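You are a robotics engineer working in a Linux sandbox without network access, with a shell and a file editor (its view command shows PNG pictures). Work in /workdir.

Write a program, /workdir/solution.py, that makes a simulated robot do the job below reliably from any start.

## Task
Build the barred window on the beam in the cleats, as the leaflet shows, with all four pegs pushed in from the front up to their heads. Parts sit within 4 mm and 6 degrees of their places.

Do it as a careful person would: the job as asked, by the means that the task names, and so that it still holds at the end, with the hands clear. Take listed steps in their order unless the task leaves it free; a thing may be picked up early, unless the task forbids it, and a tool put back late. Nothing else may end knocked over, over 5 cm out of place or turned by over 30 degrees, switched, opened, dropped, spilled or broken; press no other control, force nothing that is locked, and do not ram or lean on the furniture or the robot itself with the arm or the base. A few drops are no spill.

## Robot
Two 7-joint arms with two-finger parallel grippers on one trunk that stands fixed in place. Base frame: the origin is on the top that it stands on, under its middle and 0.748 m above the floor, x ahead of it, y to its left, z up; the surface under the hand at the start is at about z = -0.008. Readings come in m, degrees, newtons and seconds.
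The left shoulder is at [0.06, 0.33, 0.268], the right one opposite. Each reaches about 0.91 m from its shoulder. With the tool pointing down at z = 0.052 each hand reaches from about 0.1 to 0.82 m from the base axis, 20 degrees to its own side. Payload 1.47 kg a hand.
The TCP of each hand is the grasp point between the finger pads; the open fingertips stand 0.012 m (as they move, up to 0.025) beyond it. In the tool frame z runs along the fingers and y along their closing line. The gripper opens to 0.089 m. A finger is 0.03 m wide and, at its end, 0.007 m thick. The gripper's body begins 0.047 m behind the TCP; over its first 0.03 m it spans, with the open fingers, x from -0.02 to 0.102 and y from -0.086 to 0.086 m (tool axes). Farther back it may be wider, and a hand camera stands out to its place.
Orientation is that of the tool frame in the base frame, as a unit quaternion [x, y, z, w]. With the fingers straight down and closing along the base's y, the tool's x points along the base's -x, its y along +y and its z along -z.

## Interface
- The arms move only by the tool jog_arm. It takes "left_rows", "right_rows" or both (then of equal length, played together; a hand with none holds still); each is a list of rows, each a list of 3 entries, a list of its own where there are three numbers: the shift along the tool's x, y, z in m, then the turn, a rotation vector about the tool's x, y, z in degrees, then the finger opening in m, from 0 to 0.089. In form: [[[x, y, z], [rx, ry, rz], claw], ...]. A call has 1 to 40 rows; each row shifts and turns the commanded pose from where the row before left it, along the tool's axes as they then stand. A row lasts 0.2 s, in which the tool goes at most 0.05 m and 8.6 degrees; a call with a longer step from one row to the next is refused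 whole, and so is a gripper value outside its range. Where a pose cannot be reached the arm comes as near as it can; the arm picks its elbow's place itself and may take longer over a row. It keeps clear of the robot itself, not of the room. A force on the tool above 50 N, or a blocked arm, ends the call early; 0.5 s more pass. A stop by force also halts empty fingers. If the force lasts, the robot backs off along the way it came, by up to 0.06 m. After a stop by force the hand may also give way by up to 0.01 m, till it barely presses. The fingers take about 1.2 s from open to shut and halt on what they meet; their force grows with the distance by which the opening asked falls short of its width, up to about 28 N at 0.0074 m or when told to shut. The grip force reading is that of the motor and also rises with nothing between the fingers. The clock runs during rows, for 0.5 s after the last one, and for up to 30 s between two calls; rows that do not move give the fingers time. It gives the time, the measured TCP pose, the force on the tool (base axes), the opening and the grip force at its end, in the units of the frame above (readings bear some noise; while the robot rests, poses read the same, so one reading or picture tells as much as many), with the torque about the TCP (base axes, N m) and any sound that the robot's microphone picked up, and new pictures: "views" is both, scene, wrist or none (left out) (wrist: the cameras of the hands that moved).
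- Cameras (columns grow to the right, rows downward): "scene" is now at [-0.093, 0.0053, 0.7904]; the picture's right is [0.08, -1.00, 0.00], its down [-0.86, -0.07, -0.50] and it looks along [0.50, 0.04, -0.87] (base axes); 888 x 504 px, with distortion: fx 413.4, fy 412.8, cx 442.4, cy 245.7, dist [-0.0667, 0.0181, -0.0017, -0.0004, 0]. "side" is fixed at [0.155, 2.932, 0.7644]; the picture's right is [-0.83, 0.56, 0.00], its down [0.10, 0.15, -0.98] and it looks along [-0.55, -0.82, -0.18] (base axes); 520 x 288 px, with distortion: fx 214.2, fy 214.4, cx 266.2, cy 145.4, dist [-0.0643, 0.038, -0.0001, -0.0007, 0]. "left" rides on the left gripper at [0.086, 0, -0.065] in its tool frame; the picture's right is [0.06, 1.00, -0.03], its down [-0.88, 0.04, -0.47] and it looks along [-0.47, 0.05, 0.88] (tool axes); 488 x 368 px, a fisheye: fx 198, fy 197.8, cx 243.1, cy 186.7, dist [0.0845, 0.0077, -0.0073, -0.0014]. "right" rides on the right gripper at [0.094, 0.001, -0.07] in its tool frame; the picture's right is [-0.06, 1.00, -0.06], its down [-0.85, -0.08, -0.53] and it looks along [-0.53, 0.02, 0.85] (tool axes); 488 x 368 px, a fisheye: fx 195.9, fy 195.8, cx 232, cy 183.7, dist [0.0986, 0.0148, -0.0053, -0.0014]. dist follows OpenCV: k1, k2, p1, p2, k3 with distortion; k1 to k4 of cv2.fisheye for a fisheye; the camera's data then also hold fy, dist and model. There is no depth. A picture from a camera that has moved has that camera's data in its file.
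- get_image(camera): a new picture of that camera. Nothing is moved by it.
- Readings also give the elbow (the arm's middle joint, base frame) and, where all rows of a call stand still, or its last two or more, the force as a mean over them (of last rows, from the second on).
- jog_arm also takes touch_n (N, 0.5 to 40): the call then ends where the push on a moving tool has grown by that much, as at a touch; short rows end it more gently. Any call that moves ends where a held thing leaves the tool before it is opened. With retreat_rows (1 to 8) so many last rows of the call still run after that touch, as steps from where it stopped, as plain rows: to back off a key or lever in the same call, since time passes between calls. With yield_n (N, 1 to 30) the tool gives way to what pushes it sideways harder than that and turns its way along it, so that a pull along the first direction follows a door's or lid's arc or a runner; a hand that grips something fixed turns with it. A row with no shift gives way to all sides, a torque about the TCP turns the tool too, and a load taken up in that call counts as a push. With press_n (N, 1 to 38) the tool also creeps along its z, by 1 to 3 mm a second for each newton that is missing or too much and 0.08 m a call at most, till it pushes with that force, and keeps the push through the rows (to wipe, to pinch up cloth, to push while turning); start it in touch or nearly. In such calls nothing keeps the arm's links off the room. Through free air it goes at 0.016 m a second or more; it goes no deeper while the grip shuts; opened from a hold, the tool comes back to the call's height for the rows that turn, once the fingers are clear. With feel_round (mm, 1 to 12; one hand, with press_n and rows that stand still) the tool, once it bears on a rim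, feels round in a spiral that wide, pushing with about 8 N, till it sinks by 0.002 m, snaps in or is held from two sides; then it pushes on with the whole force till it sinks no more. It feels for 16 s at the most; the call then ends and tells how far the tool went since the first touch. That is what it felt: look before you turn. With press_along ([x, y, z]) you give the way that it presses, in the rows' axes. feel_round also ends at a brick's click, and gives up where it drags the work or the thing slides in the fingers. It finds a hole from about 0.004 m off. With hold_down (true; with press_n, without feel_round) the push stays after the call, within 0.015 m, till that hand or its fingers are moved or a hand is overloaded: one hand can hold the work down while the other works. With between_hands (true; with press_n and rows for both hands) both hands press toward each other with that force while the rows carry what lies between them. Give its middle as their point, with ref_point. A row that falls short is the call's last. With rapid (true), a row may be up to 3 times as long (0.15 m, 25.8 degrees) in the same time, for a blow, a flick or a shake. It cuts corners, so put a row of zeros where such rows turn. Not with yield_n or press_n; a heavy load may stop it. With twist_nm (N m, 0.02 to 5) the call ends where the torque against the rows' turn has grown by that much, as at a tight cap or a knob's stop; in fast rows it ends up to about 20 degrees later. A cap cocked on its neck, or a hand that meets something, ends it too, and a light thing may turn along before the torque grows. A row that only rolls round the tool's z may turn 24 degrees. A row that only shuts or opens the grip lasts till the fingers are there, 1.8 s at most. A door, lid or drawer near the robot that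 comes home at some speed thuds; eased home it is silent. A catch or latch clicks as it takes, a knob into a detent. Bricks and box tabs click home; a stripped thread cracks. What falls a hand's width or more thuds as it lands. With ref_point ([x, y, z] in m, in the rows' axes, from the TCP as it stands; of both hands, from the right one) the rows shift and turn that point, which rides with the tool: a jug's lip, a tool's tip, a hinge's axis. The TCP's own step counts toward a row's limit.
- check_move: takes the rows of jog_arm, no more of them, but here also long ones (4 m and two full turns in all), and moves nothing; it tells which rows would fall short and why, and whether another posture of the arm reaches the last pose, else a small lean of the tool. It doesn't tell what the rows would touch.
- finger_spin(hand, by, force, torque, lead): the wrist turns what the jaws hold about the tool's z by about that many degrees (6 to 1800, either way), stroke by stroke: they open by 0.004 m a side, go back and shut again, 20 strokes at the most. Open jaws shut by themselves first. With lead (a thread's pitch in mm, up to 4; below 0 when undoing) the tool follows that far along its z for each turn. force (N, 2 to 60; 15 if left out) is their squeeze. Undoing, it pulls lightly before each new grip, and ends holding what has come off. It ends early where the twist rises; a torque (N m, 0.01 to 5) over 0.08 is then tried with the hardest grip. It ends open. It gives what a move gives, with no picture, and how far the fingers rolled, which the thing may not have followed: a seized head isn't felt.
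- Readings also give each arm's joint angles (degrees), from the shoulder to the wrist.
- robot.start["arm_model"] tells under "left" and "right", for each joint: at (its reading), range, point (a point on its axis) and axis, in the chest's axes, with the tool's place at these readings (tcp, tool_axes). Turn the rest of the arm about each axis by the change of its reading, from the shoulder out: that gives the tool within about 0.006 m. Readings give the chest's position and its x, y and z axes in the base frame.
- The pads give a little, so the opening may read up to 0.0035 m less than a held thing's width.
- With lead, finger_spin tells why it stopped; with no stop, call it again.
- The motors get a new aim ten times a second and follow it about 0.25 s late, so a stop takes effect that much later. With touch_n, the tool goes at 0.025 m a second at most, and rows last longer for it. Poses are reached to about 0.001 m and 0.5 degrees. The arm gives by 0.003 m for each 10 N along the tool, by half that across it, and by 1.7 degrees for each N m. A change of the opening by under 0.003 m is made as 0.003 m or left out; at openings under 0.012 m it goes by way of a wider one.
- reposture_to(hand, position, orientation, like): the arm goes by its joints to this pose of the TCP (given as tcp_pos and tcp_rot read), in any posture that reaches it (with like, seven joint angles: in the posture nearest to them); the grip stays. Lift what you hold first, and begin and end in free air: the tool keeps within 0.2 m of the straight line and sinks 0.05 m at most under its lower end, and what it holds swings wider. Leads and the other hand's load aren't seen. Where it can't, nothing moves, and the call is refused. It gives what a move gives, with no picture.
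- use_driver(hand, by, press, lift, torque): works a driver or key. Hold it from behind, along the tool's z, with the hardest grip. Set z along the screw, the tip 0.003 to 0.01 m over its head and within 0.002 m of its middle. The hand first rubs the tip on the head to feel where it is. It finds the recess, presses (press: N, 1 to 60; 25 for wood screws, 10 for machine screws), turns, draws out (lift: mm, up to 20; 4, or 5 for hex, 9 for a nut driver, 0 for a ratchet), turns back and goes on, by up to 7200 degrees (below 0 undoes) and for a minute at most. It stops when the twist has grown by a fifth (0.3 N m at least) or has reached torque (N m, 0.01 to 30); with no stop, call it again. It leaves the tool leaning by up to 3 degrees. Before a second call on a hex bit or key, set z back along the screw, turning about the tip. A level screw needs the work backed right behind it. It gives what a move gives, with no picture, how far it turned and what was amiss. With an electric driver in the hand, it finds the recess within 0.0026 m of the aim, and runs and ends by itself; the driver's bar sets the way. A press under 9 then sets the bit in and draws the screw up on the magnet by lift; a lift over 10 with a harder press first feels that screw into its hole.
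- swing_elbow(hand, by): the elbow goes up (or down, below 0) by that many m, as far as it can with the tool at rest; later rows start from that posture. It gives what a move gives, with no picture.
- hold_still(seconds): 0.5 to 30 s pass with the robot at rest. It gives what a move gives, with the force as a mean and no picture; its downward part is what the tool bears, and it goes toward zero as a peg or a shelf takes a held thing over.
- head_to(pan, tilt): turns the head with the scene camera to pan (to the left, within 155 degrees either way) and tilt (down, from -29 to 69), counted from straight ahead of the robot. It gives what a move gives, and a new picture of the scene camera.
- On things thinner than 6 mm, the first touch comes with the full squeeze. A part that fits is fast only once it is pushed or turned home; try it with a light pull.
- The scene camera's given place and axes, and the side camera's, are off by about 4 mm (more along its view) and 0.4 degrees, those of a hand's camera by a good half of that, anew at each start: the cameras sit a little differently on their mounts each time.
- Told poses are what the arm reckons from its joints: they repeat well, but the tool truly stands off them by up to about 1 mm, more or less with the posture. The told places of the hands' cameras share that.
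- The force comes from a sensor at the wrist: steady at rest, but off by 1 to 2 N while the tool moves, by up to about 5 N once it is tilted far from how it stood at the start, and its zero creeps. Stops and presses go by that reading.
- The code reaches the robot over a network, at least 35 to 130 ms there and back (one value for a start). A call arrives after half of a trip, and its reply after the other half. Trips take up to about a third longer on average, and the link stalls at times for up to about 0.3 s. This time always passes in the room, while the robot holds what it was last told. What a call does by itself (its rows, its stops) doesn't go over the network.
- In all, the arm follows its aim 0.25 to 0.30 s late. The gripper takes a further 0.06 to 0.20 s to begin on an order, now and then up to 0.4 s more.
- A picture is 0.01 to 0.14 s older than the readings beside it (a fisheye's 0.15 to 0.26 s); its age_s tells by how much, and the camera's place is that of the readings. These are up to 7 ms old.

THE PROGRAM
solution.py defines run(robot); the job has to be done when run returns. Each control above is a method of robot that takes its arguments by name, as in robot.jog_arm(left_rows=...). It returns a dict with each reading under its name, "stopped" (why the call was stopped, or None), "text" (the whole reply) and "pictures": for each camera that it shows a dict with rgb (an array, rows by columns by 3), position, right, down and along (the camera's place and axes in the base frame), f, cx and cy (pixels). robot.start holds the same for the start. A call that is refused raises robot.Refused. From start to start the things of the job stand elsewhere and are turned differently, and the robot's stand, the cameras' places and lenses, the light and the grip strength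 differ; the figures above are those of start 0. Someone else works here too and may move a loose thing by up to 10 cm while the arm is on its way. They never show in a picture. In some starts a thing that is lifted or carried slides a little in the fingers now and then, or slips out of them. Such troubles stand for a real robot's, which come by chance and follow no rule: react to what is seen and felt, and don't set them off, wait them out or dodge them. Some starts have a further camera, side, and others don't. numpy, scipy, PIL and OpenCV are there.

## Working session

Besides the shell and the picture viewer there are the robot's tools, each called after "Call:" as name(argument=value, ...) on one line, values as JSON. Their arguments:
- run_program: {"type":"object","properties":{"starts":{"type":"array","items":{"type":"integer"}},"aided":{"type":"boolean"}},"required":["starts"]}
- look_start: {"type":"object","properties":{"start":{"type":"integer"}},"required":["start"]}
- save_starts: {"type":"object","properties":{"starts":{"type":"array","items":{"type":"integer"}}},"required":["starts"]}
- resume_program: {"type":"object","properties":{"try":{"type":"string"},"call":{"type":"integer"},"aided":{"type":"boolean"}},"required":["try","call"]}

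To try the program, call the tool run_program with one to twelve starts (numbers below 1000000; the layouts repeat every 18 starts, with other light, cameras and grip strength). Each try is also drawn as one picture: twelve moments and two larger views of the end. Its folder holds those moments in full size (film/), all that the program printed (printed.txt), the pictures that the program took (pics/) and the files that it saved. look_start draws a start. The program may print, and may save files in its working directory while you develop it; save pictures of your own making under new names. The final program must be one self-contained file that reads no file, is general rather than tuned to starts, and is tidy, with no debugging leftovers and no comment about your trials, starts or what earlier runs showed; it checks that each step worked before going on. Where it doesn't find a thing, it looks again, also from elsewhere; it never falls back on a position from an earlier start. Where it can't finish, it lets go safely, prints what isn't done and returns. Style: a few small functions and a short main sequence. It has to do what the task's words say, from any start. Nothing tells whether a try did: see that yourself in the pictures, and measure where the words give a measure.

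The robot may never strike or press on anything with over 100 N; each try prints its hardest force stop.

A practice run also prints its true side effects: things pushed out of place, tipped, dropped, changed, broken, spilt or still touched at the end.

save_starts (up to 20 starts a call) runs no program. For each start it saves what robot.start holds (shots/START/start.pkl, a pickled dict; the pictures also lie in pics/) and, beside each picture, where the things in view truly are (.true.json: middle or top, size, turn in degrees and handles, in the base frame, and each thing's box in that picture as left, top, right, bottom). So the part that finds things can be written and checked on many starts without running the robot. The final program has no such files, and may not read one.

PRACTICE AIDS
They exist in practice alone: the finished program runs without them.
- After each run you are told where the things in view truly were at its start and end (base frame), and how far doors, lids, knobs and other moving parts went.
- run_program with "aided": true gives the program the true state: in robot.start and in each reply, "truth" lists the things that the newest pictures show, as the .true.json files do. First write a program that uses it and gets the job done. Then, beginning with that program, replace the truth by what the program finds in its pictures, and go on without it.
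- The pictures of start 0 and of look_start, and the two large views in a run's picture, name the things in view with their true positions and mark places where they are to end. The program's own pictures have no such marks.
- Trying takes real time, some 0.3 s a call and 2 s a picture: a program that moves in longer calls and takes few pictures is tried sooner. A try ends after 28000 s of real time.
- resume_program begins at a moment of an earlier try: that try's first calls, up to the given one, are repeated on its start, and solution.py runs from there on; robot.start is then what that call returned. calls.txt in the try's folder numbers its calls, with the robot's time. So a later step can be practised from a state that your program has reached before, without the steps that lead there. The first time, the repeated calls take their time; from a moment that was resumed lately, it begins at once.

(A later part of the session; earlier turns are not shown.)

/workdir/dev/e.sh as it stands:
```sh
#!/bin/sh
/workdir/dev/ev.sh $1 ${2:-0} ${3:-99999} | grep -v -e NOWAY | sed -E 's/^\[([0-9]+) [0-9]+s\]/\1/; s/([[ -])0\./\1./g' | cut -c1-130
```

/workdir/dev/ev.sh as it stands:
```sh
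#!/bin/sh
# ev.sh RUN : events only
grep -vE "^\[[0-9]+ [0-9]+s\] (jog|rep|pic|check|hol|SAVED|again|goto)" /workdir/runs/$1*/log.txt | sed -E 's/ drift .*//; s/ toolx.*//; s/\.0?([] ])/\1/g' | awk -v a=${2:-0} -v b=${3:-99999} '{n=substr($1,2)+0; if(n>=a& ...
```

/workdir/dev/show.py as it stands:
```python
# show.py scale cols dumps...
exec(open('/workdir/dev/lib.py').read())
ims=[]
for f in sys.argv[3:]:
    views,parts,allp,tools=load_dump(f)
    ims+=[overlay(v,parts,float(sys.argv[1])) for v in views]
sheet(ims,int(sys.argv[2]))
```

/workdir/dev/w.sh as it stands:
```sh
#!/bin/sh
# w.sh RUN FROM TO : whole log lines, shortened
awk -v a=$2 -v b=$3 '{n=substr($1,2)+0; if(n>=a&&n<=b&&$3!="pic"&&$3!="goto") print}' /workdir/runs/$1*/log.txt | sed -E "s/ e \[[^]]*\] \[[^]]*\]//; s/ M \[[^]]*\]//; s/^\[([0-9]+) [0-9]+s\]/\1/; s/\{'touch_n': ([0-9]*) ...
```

Call:
run_program(starts=[136,137,138,139,140,141,142,143,144,145,146,147])

```text
start 136: the program ran to its end; ended at 2735 s after 1742 calls; force stops 0; side effects: none; picture: runs/048_start136/film.png
truly, at the start (base frame, m): teak window post middle [0.334, -0.297, 0.106], turned -27.0 degrees; teak window post middle [0.367, -0.528, 0.016], turned -100.0 degrees; grey window bar middle [0.322, 0.337, 0.101], turned 115.0 degrees; grey window bar middle [0.385, 0.326, 0.101], turned -8.0 degrees; grey window bar middle [0.448, 0.315, 0.101], turned -143.0 degrees; grey window bar middle [0.309, 0.269, 0.101], turned 147.0 degrees; grey window bar middle [0.373, 0.258, 0.101], turned -24.0 degrees; grey window bar middle [0.436, 0.247, 0.101], turned -162.0 degrees; black bar collar middle [0.133, -0.18, 0.015], turned -158.0 degrees; black bar collar middle [0.233, -0.208, 0.024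], turned -115.0 degrees; black tie strap middle [0.503, 0.071, 0.019], turned 88.0 degrees; black bar collar middle [0.15, -0.451, 0.024], turned -39.0 degrees; black bar collar middle [0.179, -0.429, 0.024], turned 104.0 degrees; black tie strap middle [0.454, -0.231, 0.019], turned -116.0 degrees; teak top beam middle [0.407, -0.063, 0.022], turned 81.0 degrees; bamboo peg middle [0.256, 0.042, 0.01], turned -53.0 degrees
truly, at the end (base frame, m): teak window post middle [0.348, 0.112, 0.116], turned 80.0 degrees; teak window post middle [0.292, -0.209, 0.116], turned -100.0 degrees; grey window bar middle [0.331, 0.014, 0.115], turned 99.0 degrees; grey window bar middle [0.324, -0.028, 0.115], turned -67.0 degrees; grey window bar middle [0.339, 0.056, 0.115], turned 49.0 degrees; grey window bar middle [0.309, -0.112, 0.115], turned 150.0 degrees; grey window bar middle [0.302, -0.154, 0.115], turned -61.0 degrees; grey window bar middle [0.316, -0.07, 0.115], turned -163.0 degrees; black bar collar middle [0.302, -0.153, 0.063], turned -73.0 degrees; black bar collar middle [0.339, 0.056, 0.063], turned -103.0 degrees; black tie strap middle [0.321, -0.048, 0.088], turned 80.0 degrees; black bar collar middle [0.339, 0.056, 0.113], turned 90.0 degrees; black bar collar middle [0.302, -0.154, 0.113], turned 152.0 degrees; black tie strap middle [0.321, -0.048, 0.137], turned -100.0 degrees; teak top beam middle [0.32, -0.049, 0.21], turned 80.0 degrees; bamboo peg middle [0.283, -0.208, 0.026], turned -100.0 degrees
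built 19 calls 1739 robot 2735s real 3493s cpu 548s

start 137: the program ran to its end; ended at 2119 s after 1375 calls; force stops 0; side effects: none; picture: runs/048_start137/film.png
truly, at the start (base frame, m): teak window post middle [0.499, -0.549, 0.112], turned 105.0 degrees; teak window post middle [0.557, -0.794, 0.024], turned -150.0 degrees; grey window bar middle [0.215, 0.102, 0.107], turned -148.0 degrees; grey window bar middle [0.278, 0.115, 0.107], turned -23.0 degrees; grey window bar middle [0.342, 0.128, 0.107], turned 158.0 degrees; grey window bar middle [0.229, 0.034, 0.107], turned 146.0 degrees; grey window bar middle [0.293, 0.047, 0.107], turned -28.0 degrees; grey window bar middle [0.356, 0.06, 0.107], turned 152.0 degrees; black bar collar middle [0.34, -0.457, 0.03], turned -20.0 degrees; black bar collar middle [0.199, -0.476, 0.021], turned 52.0 degrees; black tie strap middle [0.487, -0.078, 0.025], turned 105.0 degrees; black bar collar middle [0.364, -0.676, 0.03], turned 157.0 degrees; black bar collar middle [0.398, -0.664, 0.03], turned -138.0 degrees; black tie strap middle [0.554, -0.378, 0.025], turned -86.0 degrees; teak top beam middle [0.446, -0.232, 0.028], turned 99.0 degrees; bamboo peg middle [0.273, -0.193, 0.016], turned -29.0 degrees
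truly, at the end (base frame, m): teak window post middle [0.325, -0.099, 0.122], turned 102.0 degrees; teak window post middle [0.393, -0.42, 0.122], turned -78.0 degrees; grey window bar middle [0.346, -0.197, 0.121], turned -104.0 degrees; grey window bar middle [0.354, -0.238, 0.121], turned 40.0 degrees; grey window bar middle [0.337, -0.155, 0.121], turned 126.0 degrees; grey window bar middle [0.372, -0.322, 0.121], turned 147.0 degrees; grey window bar middle [0.381, -0.364, 0.121], turned -71.0 degrees; grey window bar middle [0.363, -0.28, 0.121], turned 150.0 degrees; black bar collar middle [0.382, -0.363, 0.119], turned 26.0 degrees; black bar collar middle [0.337, -0.155, 0.069], turned 39.0 degrees; black tie strap middle [0.36, -0.26, 0.094], turned 102.0 degrees; black bar collar middle [0.337, -0.155, 0.119], turned -161.0 degrees; black bar collar middle [0.381, -0.363, 0.069], turned -75.0 degrees; black tie strap middle [0.36, -0.26, 0.144], turned -78.0 degrees; teak top beam middle [0.359, -0.259, 0.216], turned 102.0 degrees; bamboo peg middle [0.316, -0.101, 0.032], turned -78.0 degrees
built 19 calls 1374 robot 2119s real 3047s cpu 405s

start 138: the program ran to its end; ended at 1907 s after 1290 calls; force stops 0; side effects: none; picture: runs/048_start138/film.png
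truly, at the start (base frame, m): teak window post middle [0.423, -0.196, 0.102], turned -6.0 degrees; teak window post middle [0.561, -0.289, 0.017], turned 109.0 degrees; grey window bar middle [0.185, 0.395, 0.097], turned 31.0 degrees; grey window bar middle [0.247, 0.409, 0.097], turned 9.0 degrees; grey window bar middle [0.309, 0.422, 0.097], turned -34.0 degrees; grey window bar middle [0.199, 0.329, 0.097], turned 77.0 degrees; grey window bar middle [0.261, 0.342, 0.097], turned 57.0 degrees; grey window bar middle [0.323, 0.355, 0.097], turned -174.0 degrees; black bar collar middle [0.294, -0.26, 0.021], turned -47.0 degrees; black bar collar middle [0.26, -0.103, 0.021], turned 91.0 degrees; black tie strap middle [0.451, 0.22, 0.016], turned 108.0 degrees; black bar collar middle [0.16, -0.373, 0.012], turned 17.0 degrees; black bar collar middle [0.406, -0.361, 0.021], turned 139.0 degrees; black tie strap middle [0.515, -0.066, 0.016], turned -75.0 degrees; teak top beam middle [0.424, 0.051, 0.019], turned 100.0 degrees; bamboo peg middle [0.222, 0.118, 0.007], turned -83.0 degrees
truly, at the end (base frame, m): teak window post middle [0.293, 0.2, 0.112], turned 102.0 degrees; teak window post middle [0.361, -0.115, 0.112], turned 102.0 degrees; grey window bar middle [0.305, 0.145, 0.111], turned -61.0 degrees; grey window bar middle [0.323, 0.063, 0.111], turned -52.0 degrees; grey window bar middle [0.314, 0.104, 0.111], turned -53.0 degrees; grey window bar middle [0.331, 0.022, 0.111], turned 120.0 degrees; grey window bar middle [0.349, -0.06, 0.111], turned 13.0 degrees; grey window bar middle [0.34, -0.019, 0.111], turned -176.0 degrees; black bar collar middle [0.35, -0.06, 0.06], turned -70.0 degrees; black bar collar middle [0.305, 0.145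, 0.06], turned 116.0 degrees; black tie strap middle [0.328, 0.042, 0.133], turned 102.0 degrees; black bar collar middle [0.35, -0.06, 0.109], turned 67.0 degrees; black bar collar middle [0.306, 0.145, 0.109], turned 137.0 degrees; black tie strap middle [0.328, 0.042, 0.084], turned -78.0 degrees; teak top beam middle [0.327, 0.042, 0.204], turned 102.0 degrees; bamboo peg middle [0.284, 0.198, 0.023], turned -78.0 degrees
built 19 calls 1290 robot 1907s real 2591s cpu 253s

start 139: the program ran to its end; ended at 2041 s after 1388 calls; force stops 0; side effects: none; picture: runs/048_start139/film.png
truly, at the start (base frame, m): teak window post middle [0.378, -0.187, 0.1], turned 20.0 degrees; teak window post middle [0.42, -0.308, 0.1], turned -53.0 degrees; grey window bar middle [0.316, 0.427, 0.095], turned -161.0 degrees; grey window bar middle [0.377, 0.421, 0.095], turned -30.0 degrees; grey window bar middle [0.438, 0.414, 0.095], turned 152.0 degrees; grey window bar middle [0.309, 0.362, 0.095], turned -140.0 degrees; grey window bar middle [0.37, 0.355, 0.095], turned 148.0 degrees; grey window bar middle [0.431, 0.349, 0.095], turned 51.0 degrees; black bar collar middle [0.112, -0.12, 0.013], turned -4.0 degrees; black bar collar middle [0.214, -0.106, 0.021], turned -131.0 degrees; black tie strap middle [0.508, 0.184, 0.016], turned 86.0 degrees; black bar collar middle [0.229, -0.331, 0.021], turned -146.0 degrees; black bar collar middle [0.287, -0.275, 0.021], turned 80.0 degrees; black tie strap middle [0.481, -0.1, 0.016], turned -98.0 degrees; teak top beam middle [0.417, 0.061, 0.019], turned 87.0 degrees; bamboo peg middle [0.278, 0.156, 0.008], turned -93.0 degrees
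truly, at the end (base frame, m): teak window post middle [0.358, 0.214, 0.109], turned 84.0 degrees; teak window post middle [0.325, -0.096, 0.109], turned -96.0 degrees; grey window bar middle [0.343, 0.079, 0.108], turned 127.0 degrees; grey window bar middle [0.352, 0.16, 0.108], turned -35.0 degrees; grey window bar middle [0.348, 0.119, 0.108], turned 147.0 degrees; grey window bar middle [0.339, 0.039, 0.108], turned -141.0 degrees; grey window bar middle [0.331, -0.043, 0.108], turned 99.0 degrees; grey window bar middle [0.335, -0.002, 0.108], turned 48.0 degrees; black bar collar middle [0.331, -0.043, 0.059], turned 87.0 degrees; black bar collar middle [0.352, 0.159, 0.059], turned -58.0 degrees; black tie strap middle [0.342, 0.059, 0.13], turned 84.0 degrees; black bar collar middle [0.331, -0.043, 0.106], turned -173.0 degrees; black bar collar middle [0.353, 0.16, 0.106], turned 62.0 degrees; black tie strap middle [0.342, 0.058, 0.083], turned -96.0 degrees; teak top beam middle [0.341, 0.059, 0.199], turned 84.0 degrees; bamboo peg middle [0.317, -0.096, 0.195], turned -97.0 degrees
built 19 calls 1388 robot 2041s real 2914s cpu 308s

start 140: the program ran to its end; ended at 1108 s after 564 calls; force stops 0; side effects: none; picture: runs/048_start140/film.png
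truly, at the start (base frame, m): teak window post middle [0.329, -0.147, 0.051], turned 82.0 degrees; teak window post middle [0.425, -0.252, 0.049], turned 125.0 degrees; grey window bar middle [0.185, 0.448, 0.093], turned 128.0 degrees; grey window bar middle [0.245, 0.456, 0.093], turned -55.0 degrees; grey window bar middle [0.304, 0.463, 0.093], turned -1.0 degrees; grey window bar middle [0.193, 0.383, 0.093], turned 40.0 degrees; grey window bar middle [0.253, 0.391, 0.093], turned -75.0 degrees; grey window bar middle [0.313, 0.399, 0.093], turned -89.0 degrees; black bar collar middle [0.27, -0.159, 0.02], turned -172.0 degrees; black bar collar middle [0.176, -0.081, 0.012], turned 103.0 degrees; black tie strap middle [0.422, 0.268, 0.016], turned -85.0 degrees; black bar collar middle [0.238, -0.349, 0.012], turned -109.0 degrees; black bar collar middle [0.343, -0.292, 0.02], turned 79.0 degrees; black tie strap middle [0.462, -0.027, 0.016], turned 84.0 degrees; teak top beam middle [0.383, 0.103, 0.018], turned 96.0 degrees; bamboo peg middle [0.209, 0.179, 0.007], turned -113.0 degrees
truly, at the end (base frame, m): teak window post middle [0.345, -0.151, 0.034], turned 149.0 degrees; teak window post middle [0.271, 0.253, 0.107], turned -83.0 degrees; grey window bar middle [0.304, 0.463, 0.093], turned -1.0 degrees; grey window bar middle [0.313, 0.399, 0.093], turned -89.0 degrees; black bar collar middle [0.255, -0.134, 0.008], turned -149.0 degrees; black bar collar middle [0.176, -0.081, 0.012], turned 103.0 degrees; black tie strap middle [0.422, 0.268, 0.016], turned -85.0 degrees; black bar collar middle [0.238, -0.349, 0.012], turned -109.0 degrees; black bar collar middle [0.344, -0.291, 0.02], turned 79.0 degrees; black tie strap middle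 [0.462, -0.027, 0.016], turned 84.0 degrees; teak top beam middle [0.431, -0.421, 0.01], turned 25.0 degrees; bamboo peg middle [0.209, 0.179, 0.007], turned -113.0 degrees; bamboo peg middle [0.21, 0.115, 0.007], turned -99.0 degrees; bamboo peg middle [0.223, 0.06, 0.007], turned -4.0 degrees; bamboo peg middle [0.232, 0.01, 0.007], turned -79.0 degrees; teak bottom beam middle [0.291, 0.101, 0.018], turned -83.0 degrees
globals().get("LIMIT", 900): raise RuntimeError("no progress")
                                                                             ^^^^^^^^^^^^^^^^^^^^^^^^^^^^^^^^^
RuntimeError: no progress

built 1 calls 564 robot 1108s real 1827s cpu 469s

start 141: the program ran to its end; ended at 1868 s after 1228 calls; force stops 0; side effects: none; picture: runs/048_start141/film.png
truly, at the start (base frame, m): teak window post middle [0.407, -0.192, 0.099], turned 80.0 degrees; teak window post middle [0.294, -0.484, 0.009], turned -109.0 degrees; grey window bar middle [0.346, 0.414, 0.095], turned 10.0 degrees; grey window bar middle [0.406, 0.404, 0.095], turned 56.0 degrees; grey window bar middle [0.467, 0.394, 0.095], turned 158.0 degrees; grey window bar middle [0.335, 0.349, 0.095], turned 148.0 degrees; grey window bar middle [0.395, 0.339, 0.095], turned -8.0 degrees; grey window bar middle [0.456, 0.328, 0.095], turned -105.0 degrees; black bar collar middle [0.233, -0.181, 0.021], turned -80.0 degrees; black bar collar middle [0.142, -0.105, 0.013], turned 15.0 degrees; black tie strap middle [0.519, 0.162, 0.016], turned 86.0 degrees; black bar collar middle [0.187, -0.368, 0.013], turned -171.0 degrees; black bar collar middle [0.249, -0.396, 0.001], turned 169.0 degrees; black tie strap middle [0.477, -0.13, 0.016], turned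 79.0 degrees; teak top beam middle [0.427, 0.038, 0.019], turned 85.0 degrees; bamboo peg middle [0.289, 0.144, 0.008], turned -119.0 degrees
truly, at the end (base frame, m): teak window post middle [0.372, 0.199, 0.109], turned 80.0 degrees; teak window post middle [0.32, -0.108, 0.109], turned 80.0 degrees; grey window bar middle [0.349, 0.066, 0.108], turned -24.0 degrees; grey window bar middle [0.356, 0.106, 0.108], turned 144.0 degrees; black tie strap middle [0.347, 0.046, 0.13], turned 80.0 degrees; teak top beam middle [0.346, 0.046, 0.199], turned 80.0 degrees; bamboo peg middle [0.312, -0.106, 0.195], turned -101.0 degrees
built 19 calls 1228 robot 1868s real 2559s cpu 246s

start 142: the program ran to its end; ended at 3081 s after 1691 calls; force stops 0; side effects: none; picture: runs/048_start142/film.png
truly, at the start (base frame, m): teak window post middle [0.446, -0.672, 0.109], turned 124.0 degrees; teak window post middle [0.565, -0.624, 0.109], turned 65.0 degrees; grey window bar middle [0.189, 0.033, 0.104], turned 175.0 degrees; grey window bar middle [0.251, 0.047, 0.104], turned -36.0 degrees; grey window bar middle [0.312, 0.061, 0.104], turned 0.0 degrees; grey window bar middle [0.204, -0.034, 0.104], turned -9.0 degrees; grey window bar middle [0.266, -0.02, 0.104], turned -117.0 degrees; grey window bar middle [0.328, -0.006, 0.104], turned 93.0 degrees; black bar collar middle [0.309, -0.586, 0.028], turned 85.0 degrees; black bar collar middle [0.094, -0.443, 0.019], turned -104.0 degrees; black tie strap middle [0.455, -0.137, 0.023], turned -77.0 degrees; black bar collar middle [0.36, -0.711, 0.028], turned 169.0 degrees; black bar collar middle [0.236, -0.766, 0.019], turned 174.0 degrees; black tie strap middle [0.526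, -0.436, 0.023], turned -96.0 degrees; teak top beam middle [0.427, -0.297, 0.026], turned 100.0 degrees; bamboo peg middle [0.241, -0.248, 0.014], turned -138.0 degrees
truly, at the end (base frame, m): teak window post middle [0.298, -0.162, 0.118], turned -77.0 degrees; teak window post middle [0.37, -0.476, 0.118], turned 102.0 degrees; grey window bar middle [0.32, -0.258, 0.117], turned -169.0 degrees; grey window bar middle [0.329, -0.299, 0.117], turned -122.0 degrees; grey window bar middle [0.31, -0.217, 0.117], turned 74.0 degrees; grey window bar middle [0.348, -0.381, 0.117], turned -5.0 degrees; grey window bar middle [0.357, -0.422, 0.117], turned -162.0 degrees; grey window bar middle [0.339, -0.339, 0.117], turned 91.0 degrees; black bar collar middle [0.311, -0.218, 0.067], turned 156.0 degrees; black bar collar middle [0.31, -0.217, 0.116], turned 7.0 degrees; black tie strap middle [0.44, 0.138, 0.009], turned 141.0 degrees; black bar collar middle [0.443, -0.624, 0.015], turned 13.0 degrees; black bar collar middle [0.357, -0.421, 0.067], turned -167.0 degrees; black tie strap middle [0.334, -0.319, 0.091], turned -77.0 degrees; teak top beam middle [0.362, 0.34, 0.017], turned -172.0 degrees; bamboo peg middle [0.241, -0.248, 0.014], turned -138.0 degrees
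globals().get("LIMIT", 900): raise RuntimeError("no progress")
                                                                             ^^^^^^^^^^^^^^^^^^^^^^^^^^^^^^^^^
RuntimeError: no progress

built 12 calls 1691 robot 3081s real 3828s cpu 828s

start 143: the program ran to its end; ended at 2123 s after 1454 calls; force stops 0; side effects: none; picture: runs/048_start143/film.png
truly, at the start (base frame, m): teak window post middle [0.412, -0.175, 0.024], turned 81.0 degrees; teak window post middle [0.273, -0.295, 0.022], turned -19.0 degrees; grey window bar middle [0.29, 0.606, 0.1], turned -106.0 degrees; grey window bar middle [0.351, 0.601, 0.1], turned 83.0 degrees; grey window bar middle [0.411, 0.597, 0.1], turned -96.0 degrees; grey window bar middle [0.285, 0.541, 0.1], turned -84.0 degrees; grey window bar middle [0.346, 0.536, 0.1], turned 50.0 degrees; grey window bar middle [0.406, 0.531, 0.1], turned 66.0 degrees; black bar collar middle [0.121, 0.069, 0.019], turned 102.0 degrees; black bar collar middle [0.058, 0.227, 0.019], turned -43.0 degrees; black tie strap middle [0.492, 0.375, 0.023], turned -74.0 degrees; black bar collar middle [0.148, -0.13, 0.019], turned -34.0 degrees; black bar collar middle [0.266, -0.129, 0.028], turned -78.0 degrees; black tie strap middle [0.465, 0.09, 0.023], turned 82.0 degrees; teak top beam middle [0.4, 0.24, 0.026], turned 90.0 degrees; bamboo peg middle [0.26, 0.329, 0.015], turned -126.0 degrees
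truly, at the end (base frame, m): teak window post middle [0.338, 0.396, 0.114], turned 86.0 degrees; teak window post middle [0.314, 0.089, 0.114], turned 85.0 degrees; grey window bar middle [0.327, 0.262, 0.114], turned 10.0 degrees; grey window bar middle [0.33, 0.302, 0.114], turned -110.0 degrees; grey window bar middle [0.324, 0.222, 0.114], turned -81.0 degrees; grey window bar middle [0.321, 0.182, 0.114], turned 68.0 degrees; black bar collar middle [0.334, 0.342, 0.065], turned 36.0 degrees; black bar collar middle [0.319, 0.142, 0.112], turned 48.0 degrees; black tie strap middle [0.327, 0.242, 0.135], turned -94.0 degrees; black bar collar middle [0.334, 0.342, 0.112], turned 46.0 degrees; black bar collar middle [0.319, 0.143, 0.065], turned -103.0 degrees; black tie strap middle [0.327, 0.242, 0.088], turned 86.0 degrees; teak top beam middle [0.326, 0.243, 0.203], turned 86.0 degrees; bamboo peg middle [0.306, 0.09, 0.2], turned -95.0 degrees; bamboo peg middle [0.329, 0.397, 0.03], turned -95.0 degrees; bamboo peg middle [0.329, 0.397, 0.199], turned -100.0 degrees
built 19 calls 1452 robot 2123s real 3185s cpu 389s

start 144: the program ran to its end; ended at 1902 s after 1382 calls; force stops 0; side effects: none; picture: runs/048_start144/film.png
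truly, at the start (base frame, m): teak window post middle [0.41, -0.361, 0.014], turned 97.0 degrees; teak window post middle [0.457, -0.246, 0.098], turned -16.0 degrees; grey window bar middle [0.192, 0.405, 0.094], turned 6.0 degrees; grey window bar middle [0.251, 0.413, 0.094], turned -21.0 degrees; grey window bar middle [0.311, 0.421, 0.094], turned -139.0 degrees; grey window bar middle [0.2, 0.341, 0.094], turned 45.0 degrees; grey window bar middle [0.26, 0.349, 0.094], turned 179.0 degrees; grey window bar middle [0.32, 0.357, 0.094], turned 177.0 degrees; black bar collar middle [0.186, -0.09, 0.013], turned 59.0 degrees; black bar collar middle [0.226, -0.157, 0.021], turned -131.0 degrees; black tie strap middle [0.432, 0.22, 0.017], turned 113.0 degrees; black bar collar middle [0.245, -0.309, 0.021], turned -7.0 degrees; black bar collar middle [0.29, -0.33, 0.021], turned -52.0 degrees; black tie strap middle [0.467, -0.064, 0.017], turned -74.0 degrees; teak top beam middle [0.381, 0.06, 0.019], turned 99.0 degrees; bamboo peg middle [0.214, 0.146, 0.008], turned -140.0 degrees
truly, at the end (base frame, m): teak window post middle [0.321, -0.092, 0.108], turned 98.0 degrees; teak window post middle [0.28, 0.211, 0.108], turned 97.0 degrees; grey window bar middle [0.292, 0.119, 0.107], turned 22.0 degrees; grey window bar middle [0.298, 0.079, 0.107], turned -97.0 degrees; grey window bar middle [0.287, 0.158, 0.107], turned 115.0 degrees; grey window bar middle [0.308, 0.0, 0.107], turned 171.0 degrees; grey window bar middle [0.314, -0.04, 0.107], turned 143.0 degrees; grey window bar middle [0.303, 0.04, 0.107], turned 174.0 degrees; black bar collar middle [0.288, 0.158, 0.058], turned 90.0 degrees; black bar collar middle [0.315, -0.039, 0.058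], turned -124.0 degrees; black tie strap middle [0.301, 0.06, 0.082], turned 98.0 degrees; black bar collar middle [0.288, 0.158, 0.105], turned 70.0 degrees; black bar collar middle [0.315, -0.04, 0.105], turned -104.0 degrees; black tie strap middle [0.301, 0.06, 0.128], turned -82.0 degrees; teak top beam middle [0.301, 0.059, 0.196], turned 98.0 degrees; bamboo peg middle [0.312, -0.094, 0.192], turned -82.0 degrees
built 19 calls 1382 robot 1902s real 2825s cpu 234s

start 145: the program ran to its end; ended at 2283 s after 1550 calls; force stops 0; side effects: none; picture: runs/048_start145/film.png
truly, at the start (base frame, m): teak window post middle [0.471, -0.131, 0.022], turned -158.0 degrees; teak window post middle [0.347, -0.284, 0.013], turned -72.0 degrees; grey window bar middle [0.209, 0.535, 0.1], turned 138.0 degrees; grey window bar middle [0.271, 0.536, 0.1], turned 149.0 degrees; grey window bar middle [0.334, 0.537, 0.1], turned -171.0 degrees; grey window bar middle [0.21, 0.468, 0.1], turned 156.0 degrees; grey window bar middle [0.272, 0.469, 0.1], turned -47.0 degrees; grey window bar middle [0.335, 0.47, 0.1], turned 96.0 degrees; black bar collar middle [0.198, -0.049, 0.025], turned 160.0 degrees; black bar collar middle [0.082, -0.033, 0.017], turned 142.0 degrees; black tie strap middle [0.435, 0.317, 0.021], turned 87.0 degrees; black bar collar middle [0.179, -0.242, 0.025], turned 72.0 degrees; black bar collar middle [0.265, -0.187, 0.025], turned 132.0 degrees; black tie strap middle [0.441, 0.024, 0.021], turned -90.0 degrees; teak top beam middle [0.375, 0.17, 0.023], turned 86.0 degrees; bamboo peg middle [0.202, 0.255, 0.012], turned -102.0 degrees
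truly, at the end (base frame, m): teak window post middle [0.279, 0.324, 0.115], turned 91.0 degrees; teak window post middle [0.284, 0.007, 0.115], turned -89.0 degrees; grey window bar middle [0.28, 0.269, 0.114], turned 127.0 degrees; grey window bar middle [0.281, 0.186, 0.114], turned 75.0 degrees; grey window bar middle [0.281, 0.227, 0.114], turned 171.0 degrees; grey window bar middle [0.282, 0.145, 0.114], turned 159.0 degrees; grey window bar middle [0.284, 0.062, 0.114], turned -101.0 degrees; grey window bar middle [0.282, 0.103, 0.114], turned 100.0 degrees; black bar collar middle [0.281, 0.269, 0.064], turned 103.0 degrees; black bar collar middle [0.284, 0.062, 0.112], turned -96.0 degrees; black tie strap middle [0.283, 0.166, 0.136], turned 91.0 degrees; black bar collar middle [0.281, 0.269, 0.112], turned 69.0 degrees; black bar collar middle [0.284, 0.063, 0.064], turned 167.0 degrees; black tie strap middle [0.282, 0.166, 0.088], turned -89.0 degrees; teak top beam middle [0.282, 0.165, 0.206], turned 91.0 degrees; bamboo peg middle [0.268, 0.324, 0.027], turned -90.0 degrees
built 19 calls 1537 robot 2283s real 3350s cpu 325s

start 146: the program ran to its end; ended at 2501 s after 1656 calls; force stops 0; side effects: none; picture: runs/048_start146/film.png
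truly, at the start (base frame, m): teak window post middle [0.631, -0.383, 0.017], turned -165.0 degrees; teak window post middle [0.368, -0.624, 0.015], turned 102.0 degrees; grey window bar middle [0.213, 0.168, 0.094], turned 120.0 degrees; grey window bar middle [0.271, 0.183, 0.094], turned -12.0 degrees; grey window bar middle [0.329, 0.198, 0.094], turned -158.0 degrees; grey window bar middle [0.229, 0.105, 0.094], turned -68.0 degrees; grey window bar middle [0.287, 0.12, 0.094], turned -99.0 degrees; grey window bar middle [0.346, 0.135, 0.094], turned 156.0 degrees; black bar collar middle [0.236, -0.386, 0.014], turned -61.0 degrees; black bar collar middle [0.369, -0.395, 0.022], turned -76.0 degrees; black tie strap middle [0.476, 0.012, 0.018], turned -84.0 degrees; black bar collar middle [0.409, -0.548, 0.022], turned -127.0 degrees; black bar collar middle [0.459, -0.512, 0.022], turned 158.0 degrees; black tie strap middle [0.541, -0.26, 0.018], turned 105.0 degrees; teak top beam middle [0.442, -0.131, 0.02], turned 103.0 degrees; bamboo peg middle [0.272, -0.091, 0.009], turned -88.0 degrees
truly, at the end (base frame, m): teak window post middle [0.325, -0.014, 0.108], turned 105.0 degrees; teak window post middle [0.402, -0.31, 0.108], turned 105.0 degrees; grey window bar middle [0.348, -0.104, 0.107], turned 164.0 degrees; grey window bar middle [0.369, -0.181, 0.107], turned 37.0 degrees; grey window bar middle [0.359, -0.143, 0.107], turned -143.0 degrees; grey window bar middle [0.379, -0.22, 0.107], turned -85.0 degrees; grey window bar middle [0.389, -0.258, 0.107], turned -58.0 degrees; grey window bar middle [0.339, -0.065, 0.107], turned 164.0 degrees; black bar collar middle [0.389, -0.258, 0.059], turned -39.0 degrees; black bar collar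 middle [0.339, -0.066, 0.059], turned -32.0 degrees; black tie strap middle [0.365, -0.162, 0.082], turned -75.0 degrees; black bar collar middle [0.39, -0.258, 0.105], turned -19.0 degrees; black bar collar middle [0.339, -0.065, 0.105], turned -113.0 degrees; black tie strap middle [0.364, -0.162, 0.129], turned 105.0 degrees; teak top beam middle [0.364, -0.162, 0.196], turned 105.0 degrees; bamboo peg middle [0.317, -0.016, 0.192], turned -75.0 degrees
built 19 calls 1653 robot 2501s real 3747s cpu 412s

start 147: the program ran to its end; ended at 1818 s after 1250 calls; force stops 0; side effects: none; picture: runs/048_start147/film.png
truly, at the start (base frame, m): teak window post middle [0.5, -0.453, 0.017], turned 106.0 degrees; teak window post middle [0.487, -0.278, 0.059], turned -80.0 degrees; grey window bar middle [0.189, 0.416, 0.104], turned -82.0 degrees; grey window bar middle [0.25, 0.429, 0.104], turned 103.0 degrees; grey window bar middle [0.311, 0.441, 0.104], turned 136.0 degrees; grey window bar middle [0.202, 0.351, 0.104], turned -72.0 degrees; grey window bar middle [0.263, 0.363, 0.104], turned -174.0 degrees; grey window bar middle [0.324, 0.375, 0.104], turned 15.0 degrees; black bar collar middle [0.292, -0.083, 0.03], turned 152.0 degrees; black bar collar middle [0.198, -0.088, 0.021], turned -15.0 degrees; black tie strap middle [0.451, 0.247, 0.025], turned -80.0 degrees; black bar collar middle [0.298, -0.282, 0.03], turned 165.0 degrees; black bar collar middle [0.319, -0.34, 0.03], turned -179.0 degrees; black tie strap middle [0.505, -0.048, 0.025], turned -79.0 degrees; teak top beam middle [0.411, 0.089, 0.028], turned 100.0 degrees; bamboo peg middle [0.22, 0.135, 0.015], turned -172.0 degrees
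truly, at the end (base frame, m): teak window post middle [0.355, -0.088, 0.119], turned 101.0 degrees; teak window post middle [0.293, 0.222, 0.119], turned -79.0 degrees; grey window bar middle [0.312, 0.128, 0.118], turned -65.0 degrees; grey window bar middle [0.32, 0.087, 0.118], turned 26.0 degrees; grey window bar middle [0.304, 0.168, 0.118], turned 26.0 degrees; grey window bar middle [0.328, 0.047, 0.118], turned 50.0 degrees; grey window bar middle [0.345, -0.034, 0.118], turned 147.0 degrees; grey window bar middle [0.336, 0.006, 0.118], turned 19.0 degrees; black bar collar middle [0.345, -0.034, 0.116], turned -10.0 degrees; black bar collar middle [0.304, 0.169, 0.068], turned 60.0 degrees; black tie strap middle [0.325, 0.068, 0.14], turned -79.0 degrees; black bar collar middle [0.345, -0.034, 0.068], turned -149.0 degrees; black bar collar middle [0.304, 0.168, 0.116], turned -178.0 degrees; black tie strap middle [0.325, 0.067, 0.092], turned -79.0 degrees; teak top beam middle [0.324, 0.067, 0.21], turned 101.0 degrees; bamboo peg middle [0.347, -0.09, 0.206], turned -78.0 degrees
built 19 calls 1248 robot 1818s real 2661s cpu 269s
```

```bash
cd /workdir && cp -r src tmp/src_048 && grep -c leant runs/048_*/log.txt; dev/e.sh 048_start140 | cut -c1-190 | head -150
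```

```text
runs/048_start136/log.txt:0
runs/048_start137/log.txt:0
runs/048_start138/log.txt:0
runs/048_start139/log.txt:0
runs/048_start140/log.txt:0
runs/048_start141/log.txt:0
runs/048_start142/log.txt:0
runs/048_start143/log.txt:4
runs/048_start144/log.txt:0
runs/048_start145/log.txt:0
runs/048_start146/log.txt:0
runs/048_start147/log.txt:0
46 locate top beam .79 [0 -.004 1 .01 .092 .019]
46 locate post .85 [-.463 .886 .003 .367 .089 .048]
46 locate post .63 [.172 -.943 .285 .251 .006 .048]
86 locate strap .67 [-.003 .008 1 .149 .154 .016]
86 locate strap .66 [-0 .009 1 -.148 .152 .015]
86 locate collar .87 [-.001 .001 1 .166 -.137 .012]
86 locate collar .81 [.01 .004 1 .255 -.054 .021]
86 locate collar .7 [-.028 .018 .999 .439 -.109 .011]
86 locate collar .71 [-.001 .012 1 .396 .002 .022]
86 locate peg .5 [.018 -.02 1 -.099 -.09 .006]
86 locate peg .45 [.168 .986 .021 .054 -.077 .007]
86 locate peg .44 [-.021 .01 1 .084 -.092 .007]
86 locate peg .44 [.969 -.247 -.008 -.03 -.099 .007]
86 PLAN post right cost 1.3 from [.367 .089 .049] to [-.153 0 .107] tilts 60 30
94 take post .5 [.1 -.3 -.2] .1
109 sight post .82 [] dhold [-.6 .4 -.8] [-.6 .4 .1]
112 sight post .77 [] dhold [.5 .1 .8] [.1 -.3 -0]
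119 out .5 of 28 goal 0 15
128 SEEN post .87 [-.2 -.3 0] [.1 .1 -.6]
128 PLAN top beam right cost 1.6 from [.01 .092 .018] to [.536 .073 .01] tilts 0 0
137 take top beam .7 [.1 .3 -.1] .0
148 TROUBLE no post can be gripped
165 locate post .9 [-.167 .936 -.311 .25 .007 .051]
179 locate post 1.04 [-.161 .933 -.321 .25 .007 .051]
179 PUSH left 0 [[-.54 .84 0] [.15 .09 -.98]]
191 TROUBLE no post can be gripped
213 locate post .74 [.172 -.933 .315 .251 .007 .05]
226 locate post .41 [.175 -.929 .326 .251 .008 .051]
226 locate post .73 [.175 -.934 .313 .251 .007 .05]
240 locate post .77 [-.174 .933 -.315 .251 .007 .05]
240 PUSH left 0 [[.78 .6 .17] [.14 .11 -.98]]
252 TROUBLE no post can be gripped
273 locate post .64 [-.193 .933 -.304 .251 .007 .05]
285 locate post .62 [.193 -.933 .304 .251 .007 .05]
285 PLAN post right cost 4.6 from [.251 .007 .05] to [.153 -0 .107] tilts 29 60
292 take post .77 [-.4 -.4 -0] .1
297 TROUBLE the fingers missed a post
318 locate post .59 [.459 -.883 -.097 .264 .007 .032]
333 locate post .61 [.458 -.884 -.096 .264 .007 .032]
333 PLAN post right cost 6.8 from [.264 .007 .032] to [.153 -0 .107] tilts 44 60
334 TROUBLE there is no free way
337 PLAN post left cost 6.5 from [.264 .007 .032] to [.153 -0 .107] tilts 44 60
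345 take post .65 [.2 .1 .2] .2
350 TROUBLE the fingers missed a post
372 locate post .6 [.416 -.907 -.068 .266 .008 .032]
388 locate post .62 [-.415 .907 .068 .266 .008 .032]
388 PLAN collar left cost 3.5 from [.255 -.054 .021] to [-.065 .076 .02] tilts 44 45
398 take collar .14 [-2.4 -.3 0] .0
398 TROUBLE a collar is no longer where it was
398 PUSH left 0 [[.39 -.92 -0] [.16 .07 -.98]]
406 TROUBLE no post can be gripped
426 locate post .65 [.465 -.882 -.075 .266 .009 .032]
437 locate post .65 [-.465 .882 .075 .265 .009 .032]
437 PUSH right 0 [[-.99 -.13 0] [.02 -.17 -.98]]
446 TROUBLE no post can be gripped
462 locate post .6 [.47 -.878 -.088 .265 .01 .031]
477 locate post .61 [-.471 .878 .088 .265 .009 .032]
477 PUSH left 0 [[-.68 .74 0] [.13 .12 -.98]]
490 TROUBLE no post can be gripped
509 locate post .61 [-.428 .9 .084 .264 .007 .031]
521 locate post .62 [-.427 .9 .082 .264 .007 .031]
521 PUSH left 0 [[.6 -.78 .17] [.11 -.14 -.98]]
534 TROUBLE no post can be gripped
557 locate post .6 [-.489 .859 .151 .257 .022 .033]
564 Traceback (most recent call last): File "solution.py", line 2065, in run try: _run(spy) ~~~~^^^^^ File "solution.py", 
```

View /workdir/runs/048_start140/film.png

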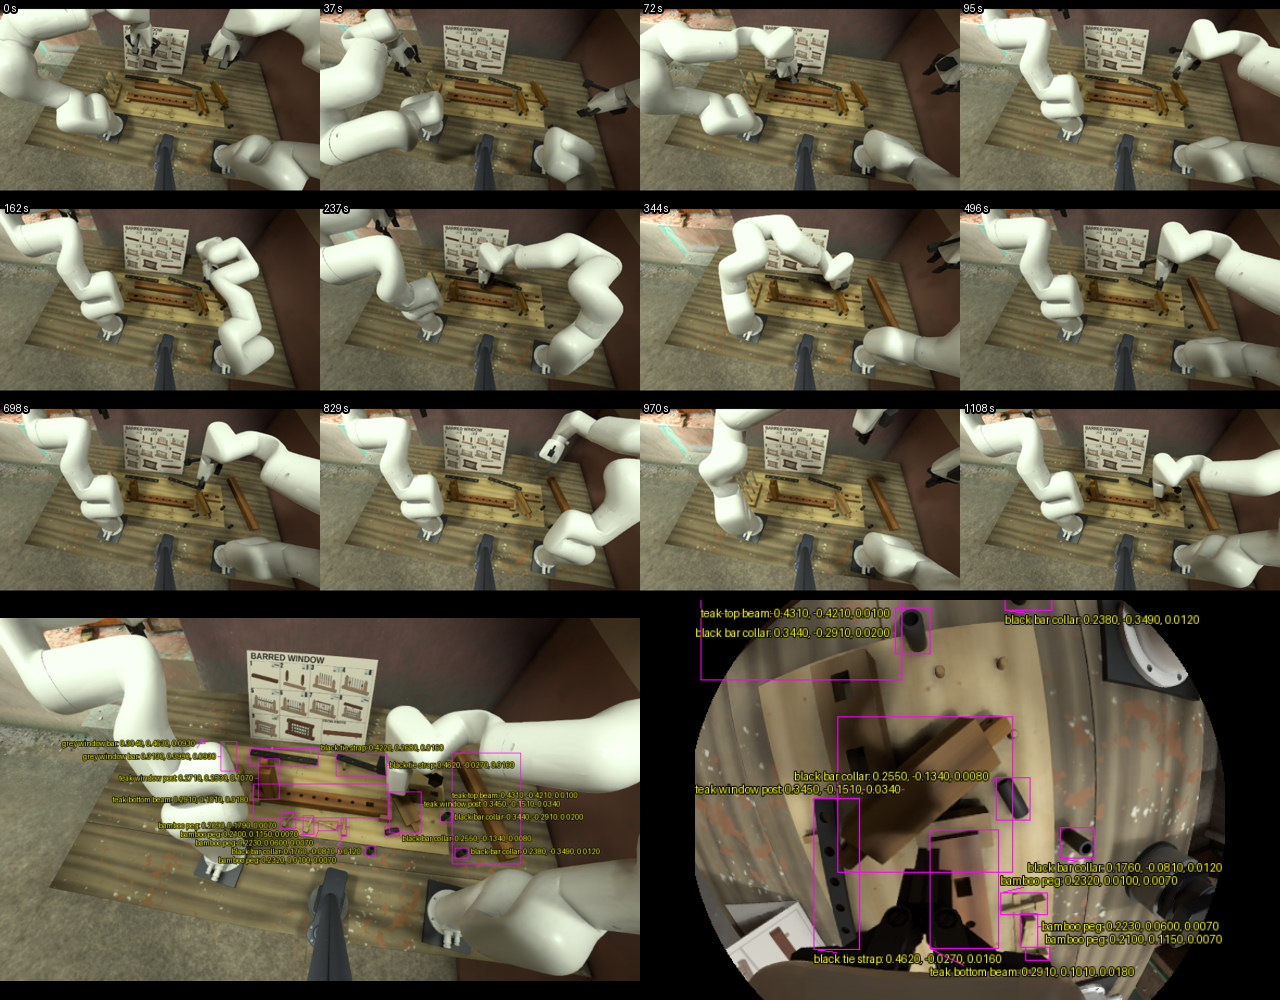

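```bash
cd /workdir && ls runs/048_start140/*.pkl | xargs -n1 basename | tr '\n' ' '; echo; dev/w.sh 048_start140 183 192 | cut -c1-260; dev/w.sh 048_start140 290 298 | cut -c1-260;  dev/w.sh 048_start140 344 351 | cut -c1-260; dev/w.sh 048_start140 400 407 | cut -c1-260; dev/w.sh 048_start140 441 447 | cut -c1-260; python dev/show.py 1.0 3 runs/048_start140/l_0179.pkl runs/048_start140/t_0292.pkl runs/048_start140/t_0345.pkl
```

```text
c_0128.pkl l_0179.pkl l_0240.pkl l_0285.pkl l_0333.pkl l_0388.pkl l_0437.pkl l_0477.pkl l_0521.pkl state_0086.pkl state_0128.pkl t_0094.pkl t_0137.pkl t_0292.pkl t_0345.pkl t_0398.pkl v_0109.pkl v_0112.pkl 
183 jog l 1 p [-483.7 154.6 367.3] t0 F [.2 -. -.2] w .0 q [-42 -11 2 106 0 85 60]
185 jog l 1 p [-483.7 154.6 367.4] t0 F [.1 .1 -.1] w .0 q [-42 -11 2 106 0 85 60]
186 rep l 0 p [245.9 43.8 330.1] t10 F [.1 -.2 .1] w .0 q [56 7 2 94 -2 69 98]
188 jog l 7 p [245.7 43.7 111.6] t10 F [.1 .3 -.1] w .0 q [54 19 3 116 -4 35 100]
189 jog l 20 T3 p [246.3 44.8 95.1] t10 F [. .3 -.] w .0 q [54 21 3 117 -4 33 100] stopped in row 12 (left hand): TOUCH
190 jog l 14 T12 p [219.9 77.8 94.9] t10 F [-. -. -.1] w .0 q [50 19 2 119 -2 32 94]
191 jog l 3 p [219.5 77.6 129.5] t10 F [.2 .1 .1] w .0 q [50 16 3 117 -2 37 94]
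191 TROUBLE no post can be gripped
291 jog r 6 p [255. -45.7 169.9] t29 F [.6 -1.1 .1] w 59.2 q [52 -33 8 159 -28 61 42]
292 take post .77 [-.4 -.4 -.] .1
293 jog r 1 p [254.9 -45.6 170.] t29 F [.6 -1.1 .2] w 59.2 q [52 -33 8 159 -28 61 42]
294 jog r 23 T6 p [255.2 -46. 80.] t29 F [.5 -1.2 .1] w 59.2 q [46 -18 11 164 -39 44 56]
295 jog r 1 p [255.3 -46.1 79.8] t29 F [.5 -1.1 .2] w .0 q [46 -18 11 164 -39 44 56]
296 jog r 1 p [255.3 -46.1 79.8] t29 F [.5 -1.2 .1] w 58.9 q [46 -18 11 164 -39 44 56]
297 jog r 19 T10 p [255.8 -46.6 169.5] t29 F [.5 -1.3 -.1] w 58.9 q [50 -33 9 160 -28 61 42]
297 TROUBLE the fingers missed a post
344 jog l 6 p [263.1 -3.3 132.8] t44 F [.5 .2 .1] w 58.9 q [68 19 7 117 -64 52 -19]
345 take post .65 [.2 .1 .2] .2
346 jog l 1 p [263.1 -3.3 133.1] t44 F [.4 .2 .1] w 58.9 q [68 19 8 117 -64 52 -19]
347 jog l 23 T6 p [262.9 -2.8 74.5] t44 F [.1 .2 -.] w 58.9 q [68 26 6 116 -70 49 -11] stopped in row 18 (left hand): TOUCH
348 jog l 1 p [263. -2.8 75.3] t44 F [.2 .3 -.1] w 58.9 q [68 26 6 116 -70 49 -11]
349 jog l 1 p [263. -2.8 75.2] t44 F [.1 .3 -.] w 58.9 q [68 26 6 116 -70 49 -11]
350 jog l 18 T10 p [262.5 -4.1 166.3] t44 F [.2 .4 -.] w 58.9 q [67 16 9 116 -61 54 -23]
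350 TROUBLE the fingers missed a post
401 jog l 7 p [308.4 -79. 211.4] t44 F [-.2 -.2 .2] w .0 q [70 5 1 127 67 15 -96]
402 jog l 6 p [312.8 -78.1 197.6] t26 F [-.3 -.3 .4] w .0 q [71 11 -4 117 27 34 -89]
403 jog l 8 p [283.9 -27.3 103.6] t10 F [-.3 -.3 .3] w .0 q [72 21 -7 114 3 35 -87]
404 jog l 20 T3 p [285.2 -26.8 82.7] t10 F [.8 -.2 1.1] w .0 q [71 24 -6 115 3 32 -87] stopped in row 14 (left hand): TOUCH
405 jog l 11 T12 p [272.8 2.4 84.] t10 F [.7 -1.3 3.] w .0 q [68 23 -6 115 4 32 -91]
406 jog l 3 p [271.6 2.7 117.3] t10 F [-.4 -.1 .1] w .0 q [67 19 -6 114 3 36 -90]
406 TROUBLE no post can be gripped
441 rep r 0 p [283.1 -28.1 330.1] t10 F [.8 .1 .8] w .0 q [30 -30 0 127 2 93 -76]
443 jog r 8 p [283.7 -28.7 102.3] t10 F [.9 .2 .4] w .0 q [30 -18 0 156 3 51 -77]
444 jog r 20 T3 p [283.9 -28.4 80.4] t10 F [.7 . .9] w .0 q [30 -14 0 158 3 46 -78] stopped in row 13 (right hand): TOUCH
445 jog r 12 T12 p [271.4 2.4 81.7] t10 F [2.5 -2.8 4.8] w .0 q [30 -8 0 151 3 47 -78]
446 jog r 3 p [270.4 3. 115.8] t10 F [.7 .2 .7] w .0 q [30 -13 0 149 3 53 -77]
446 TROUBLE no post can be gripped
```

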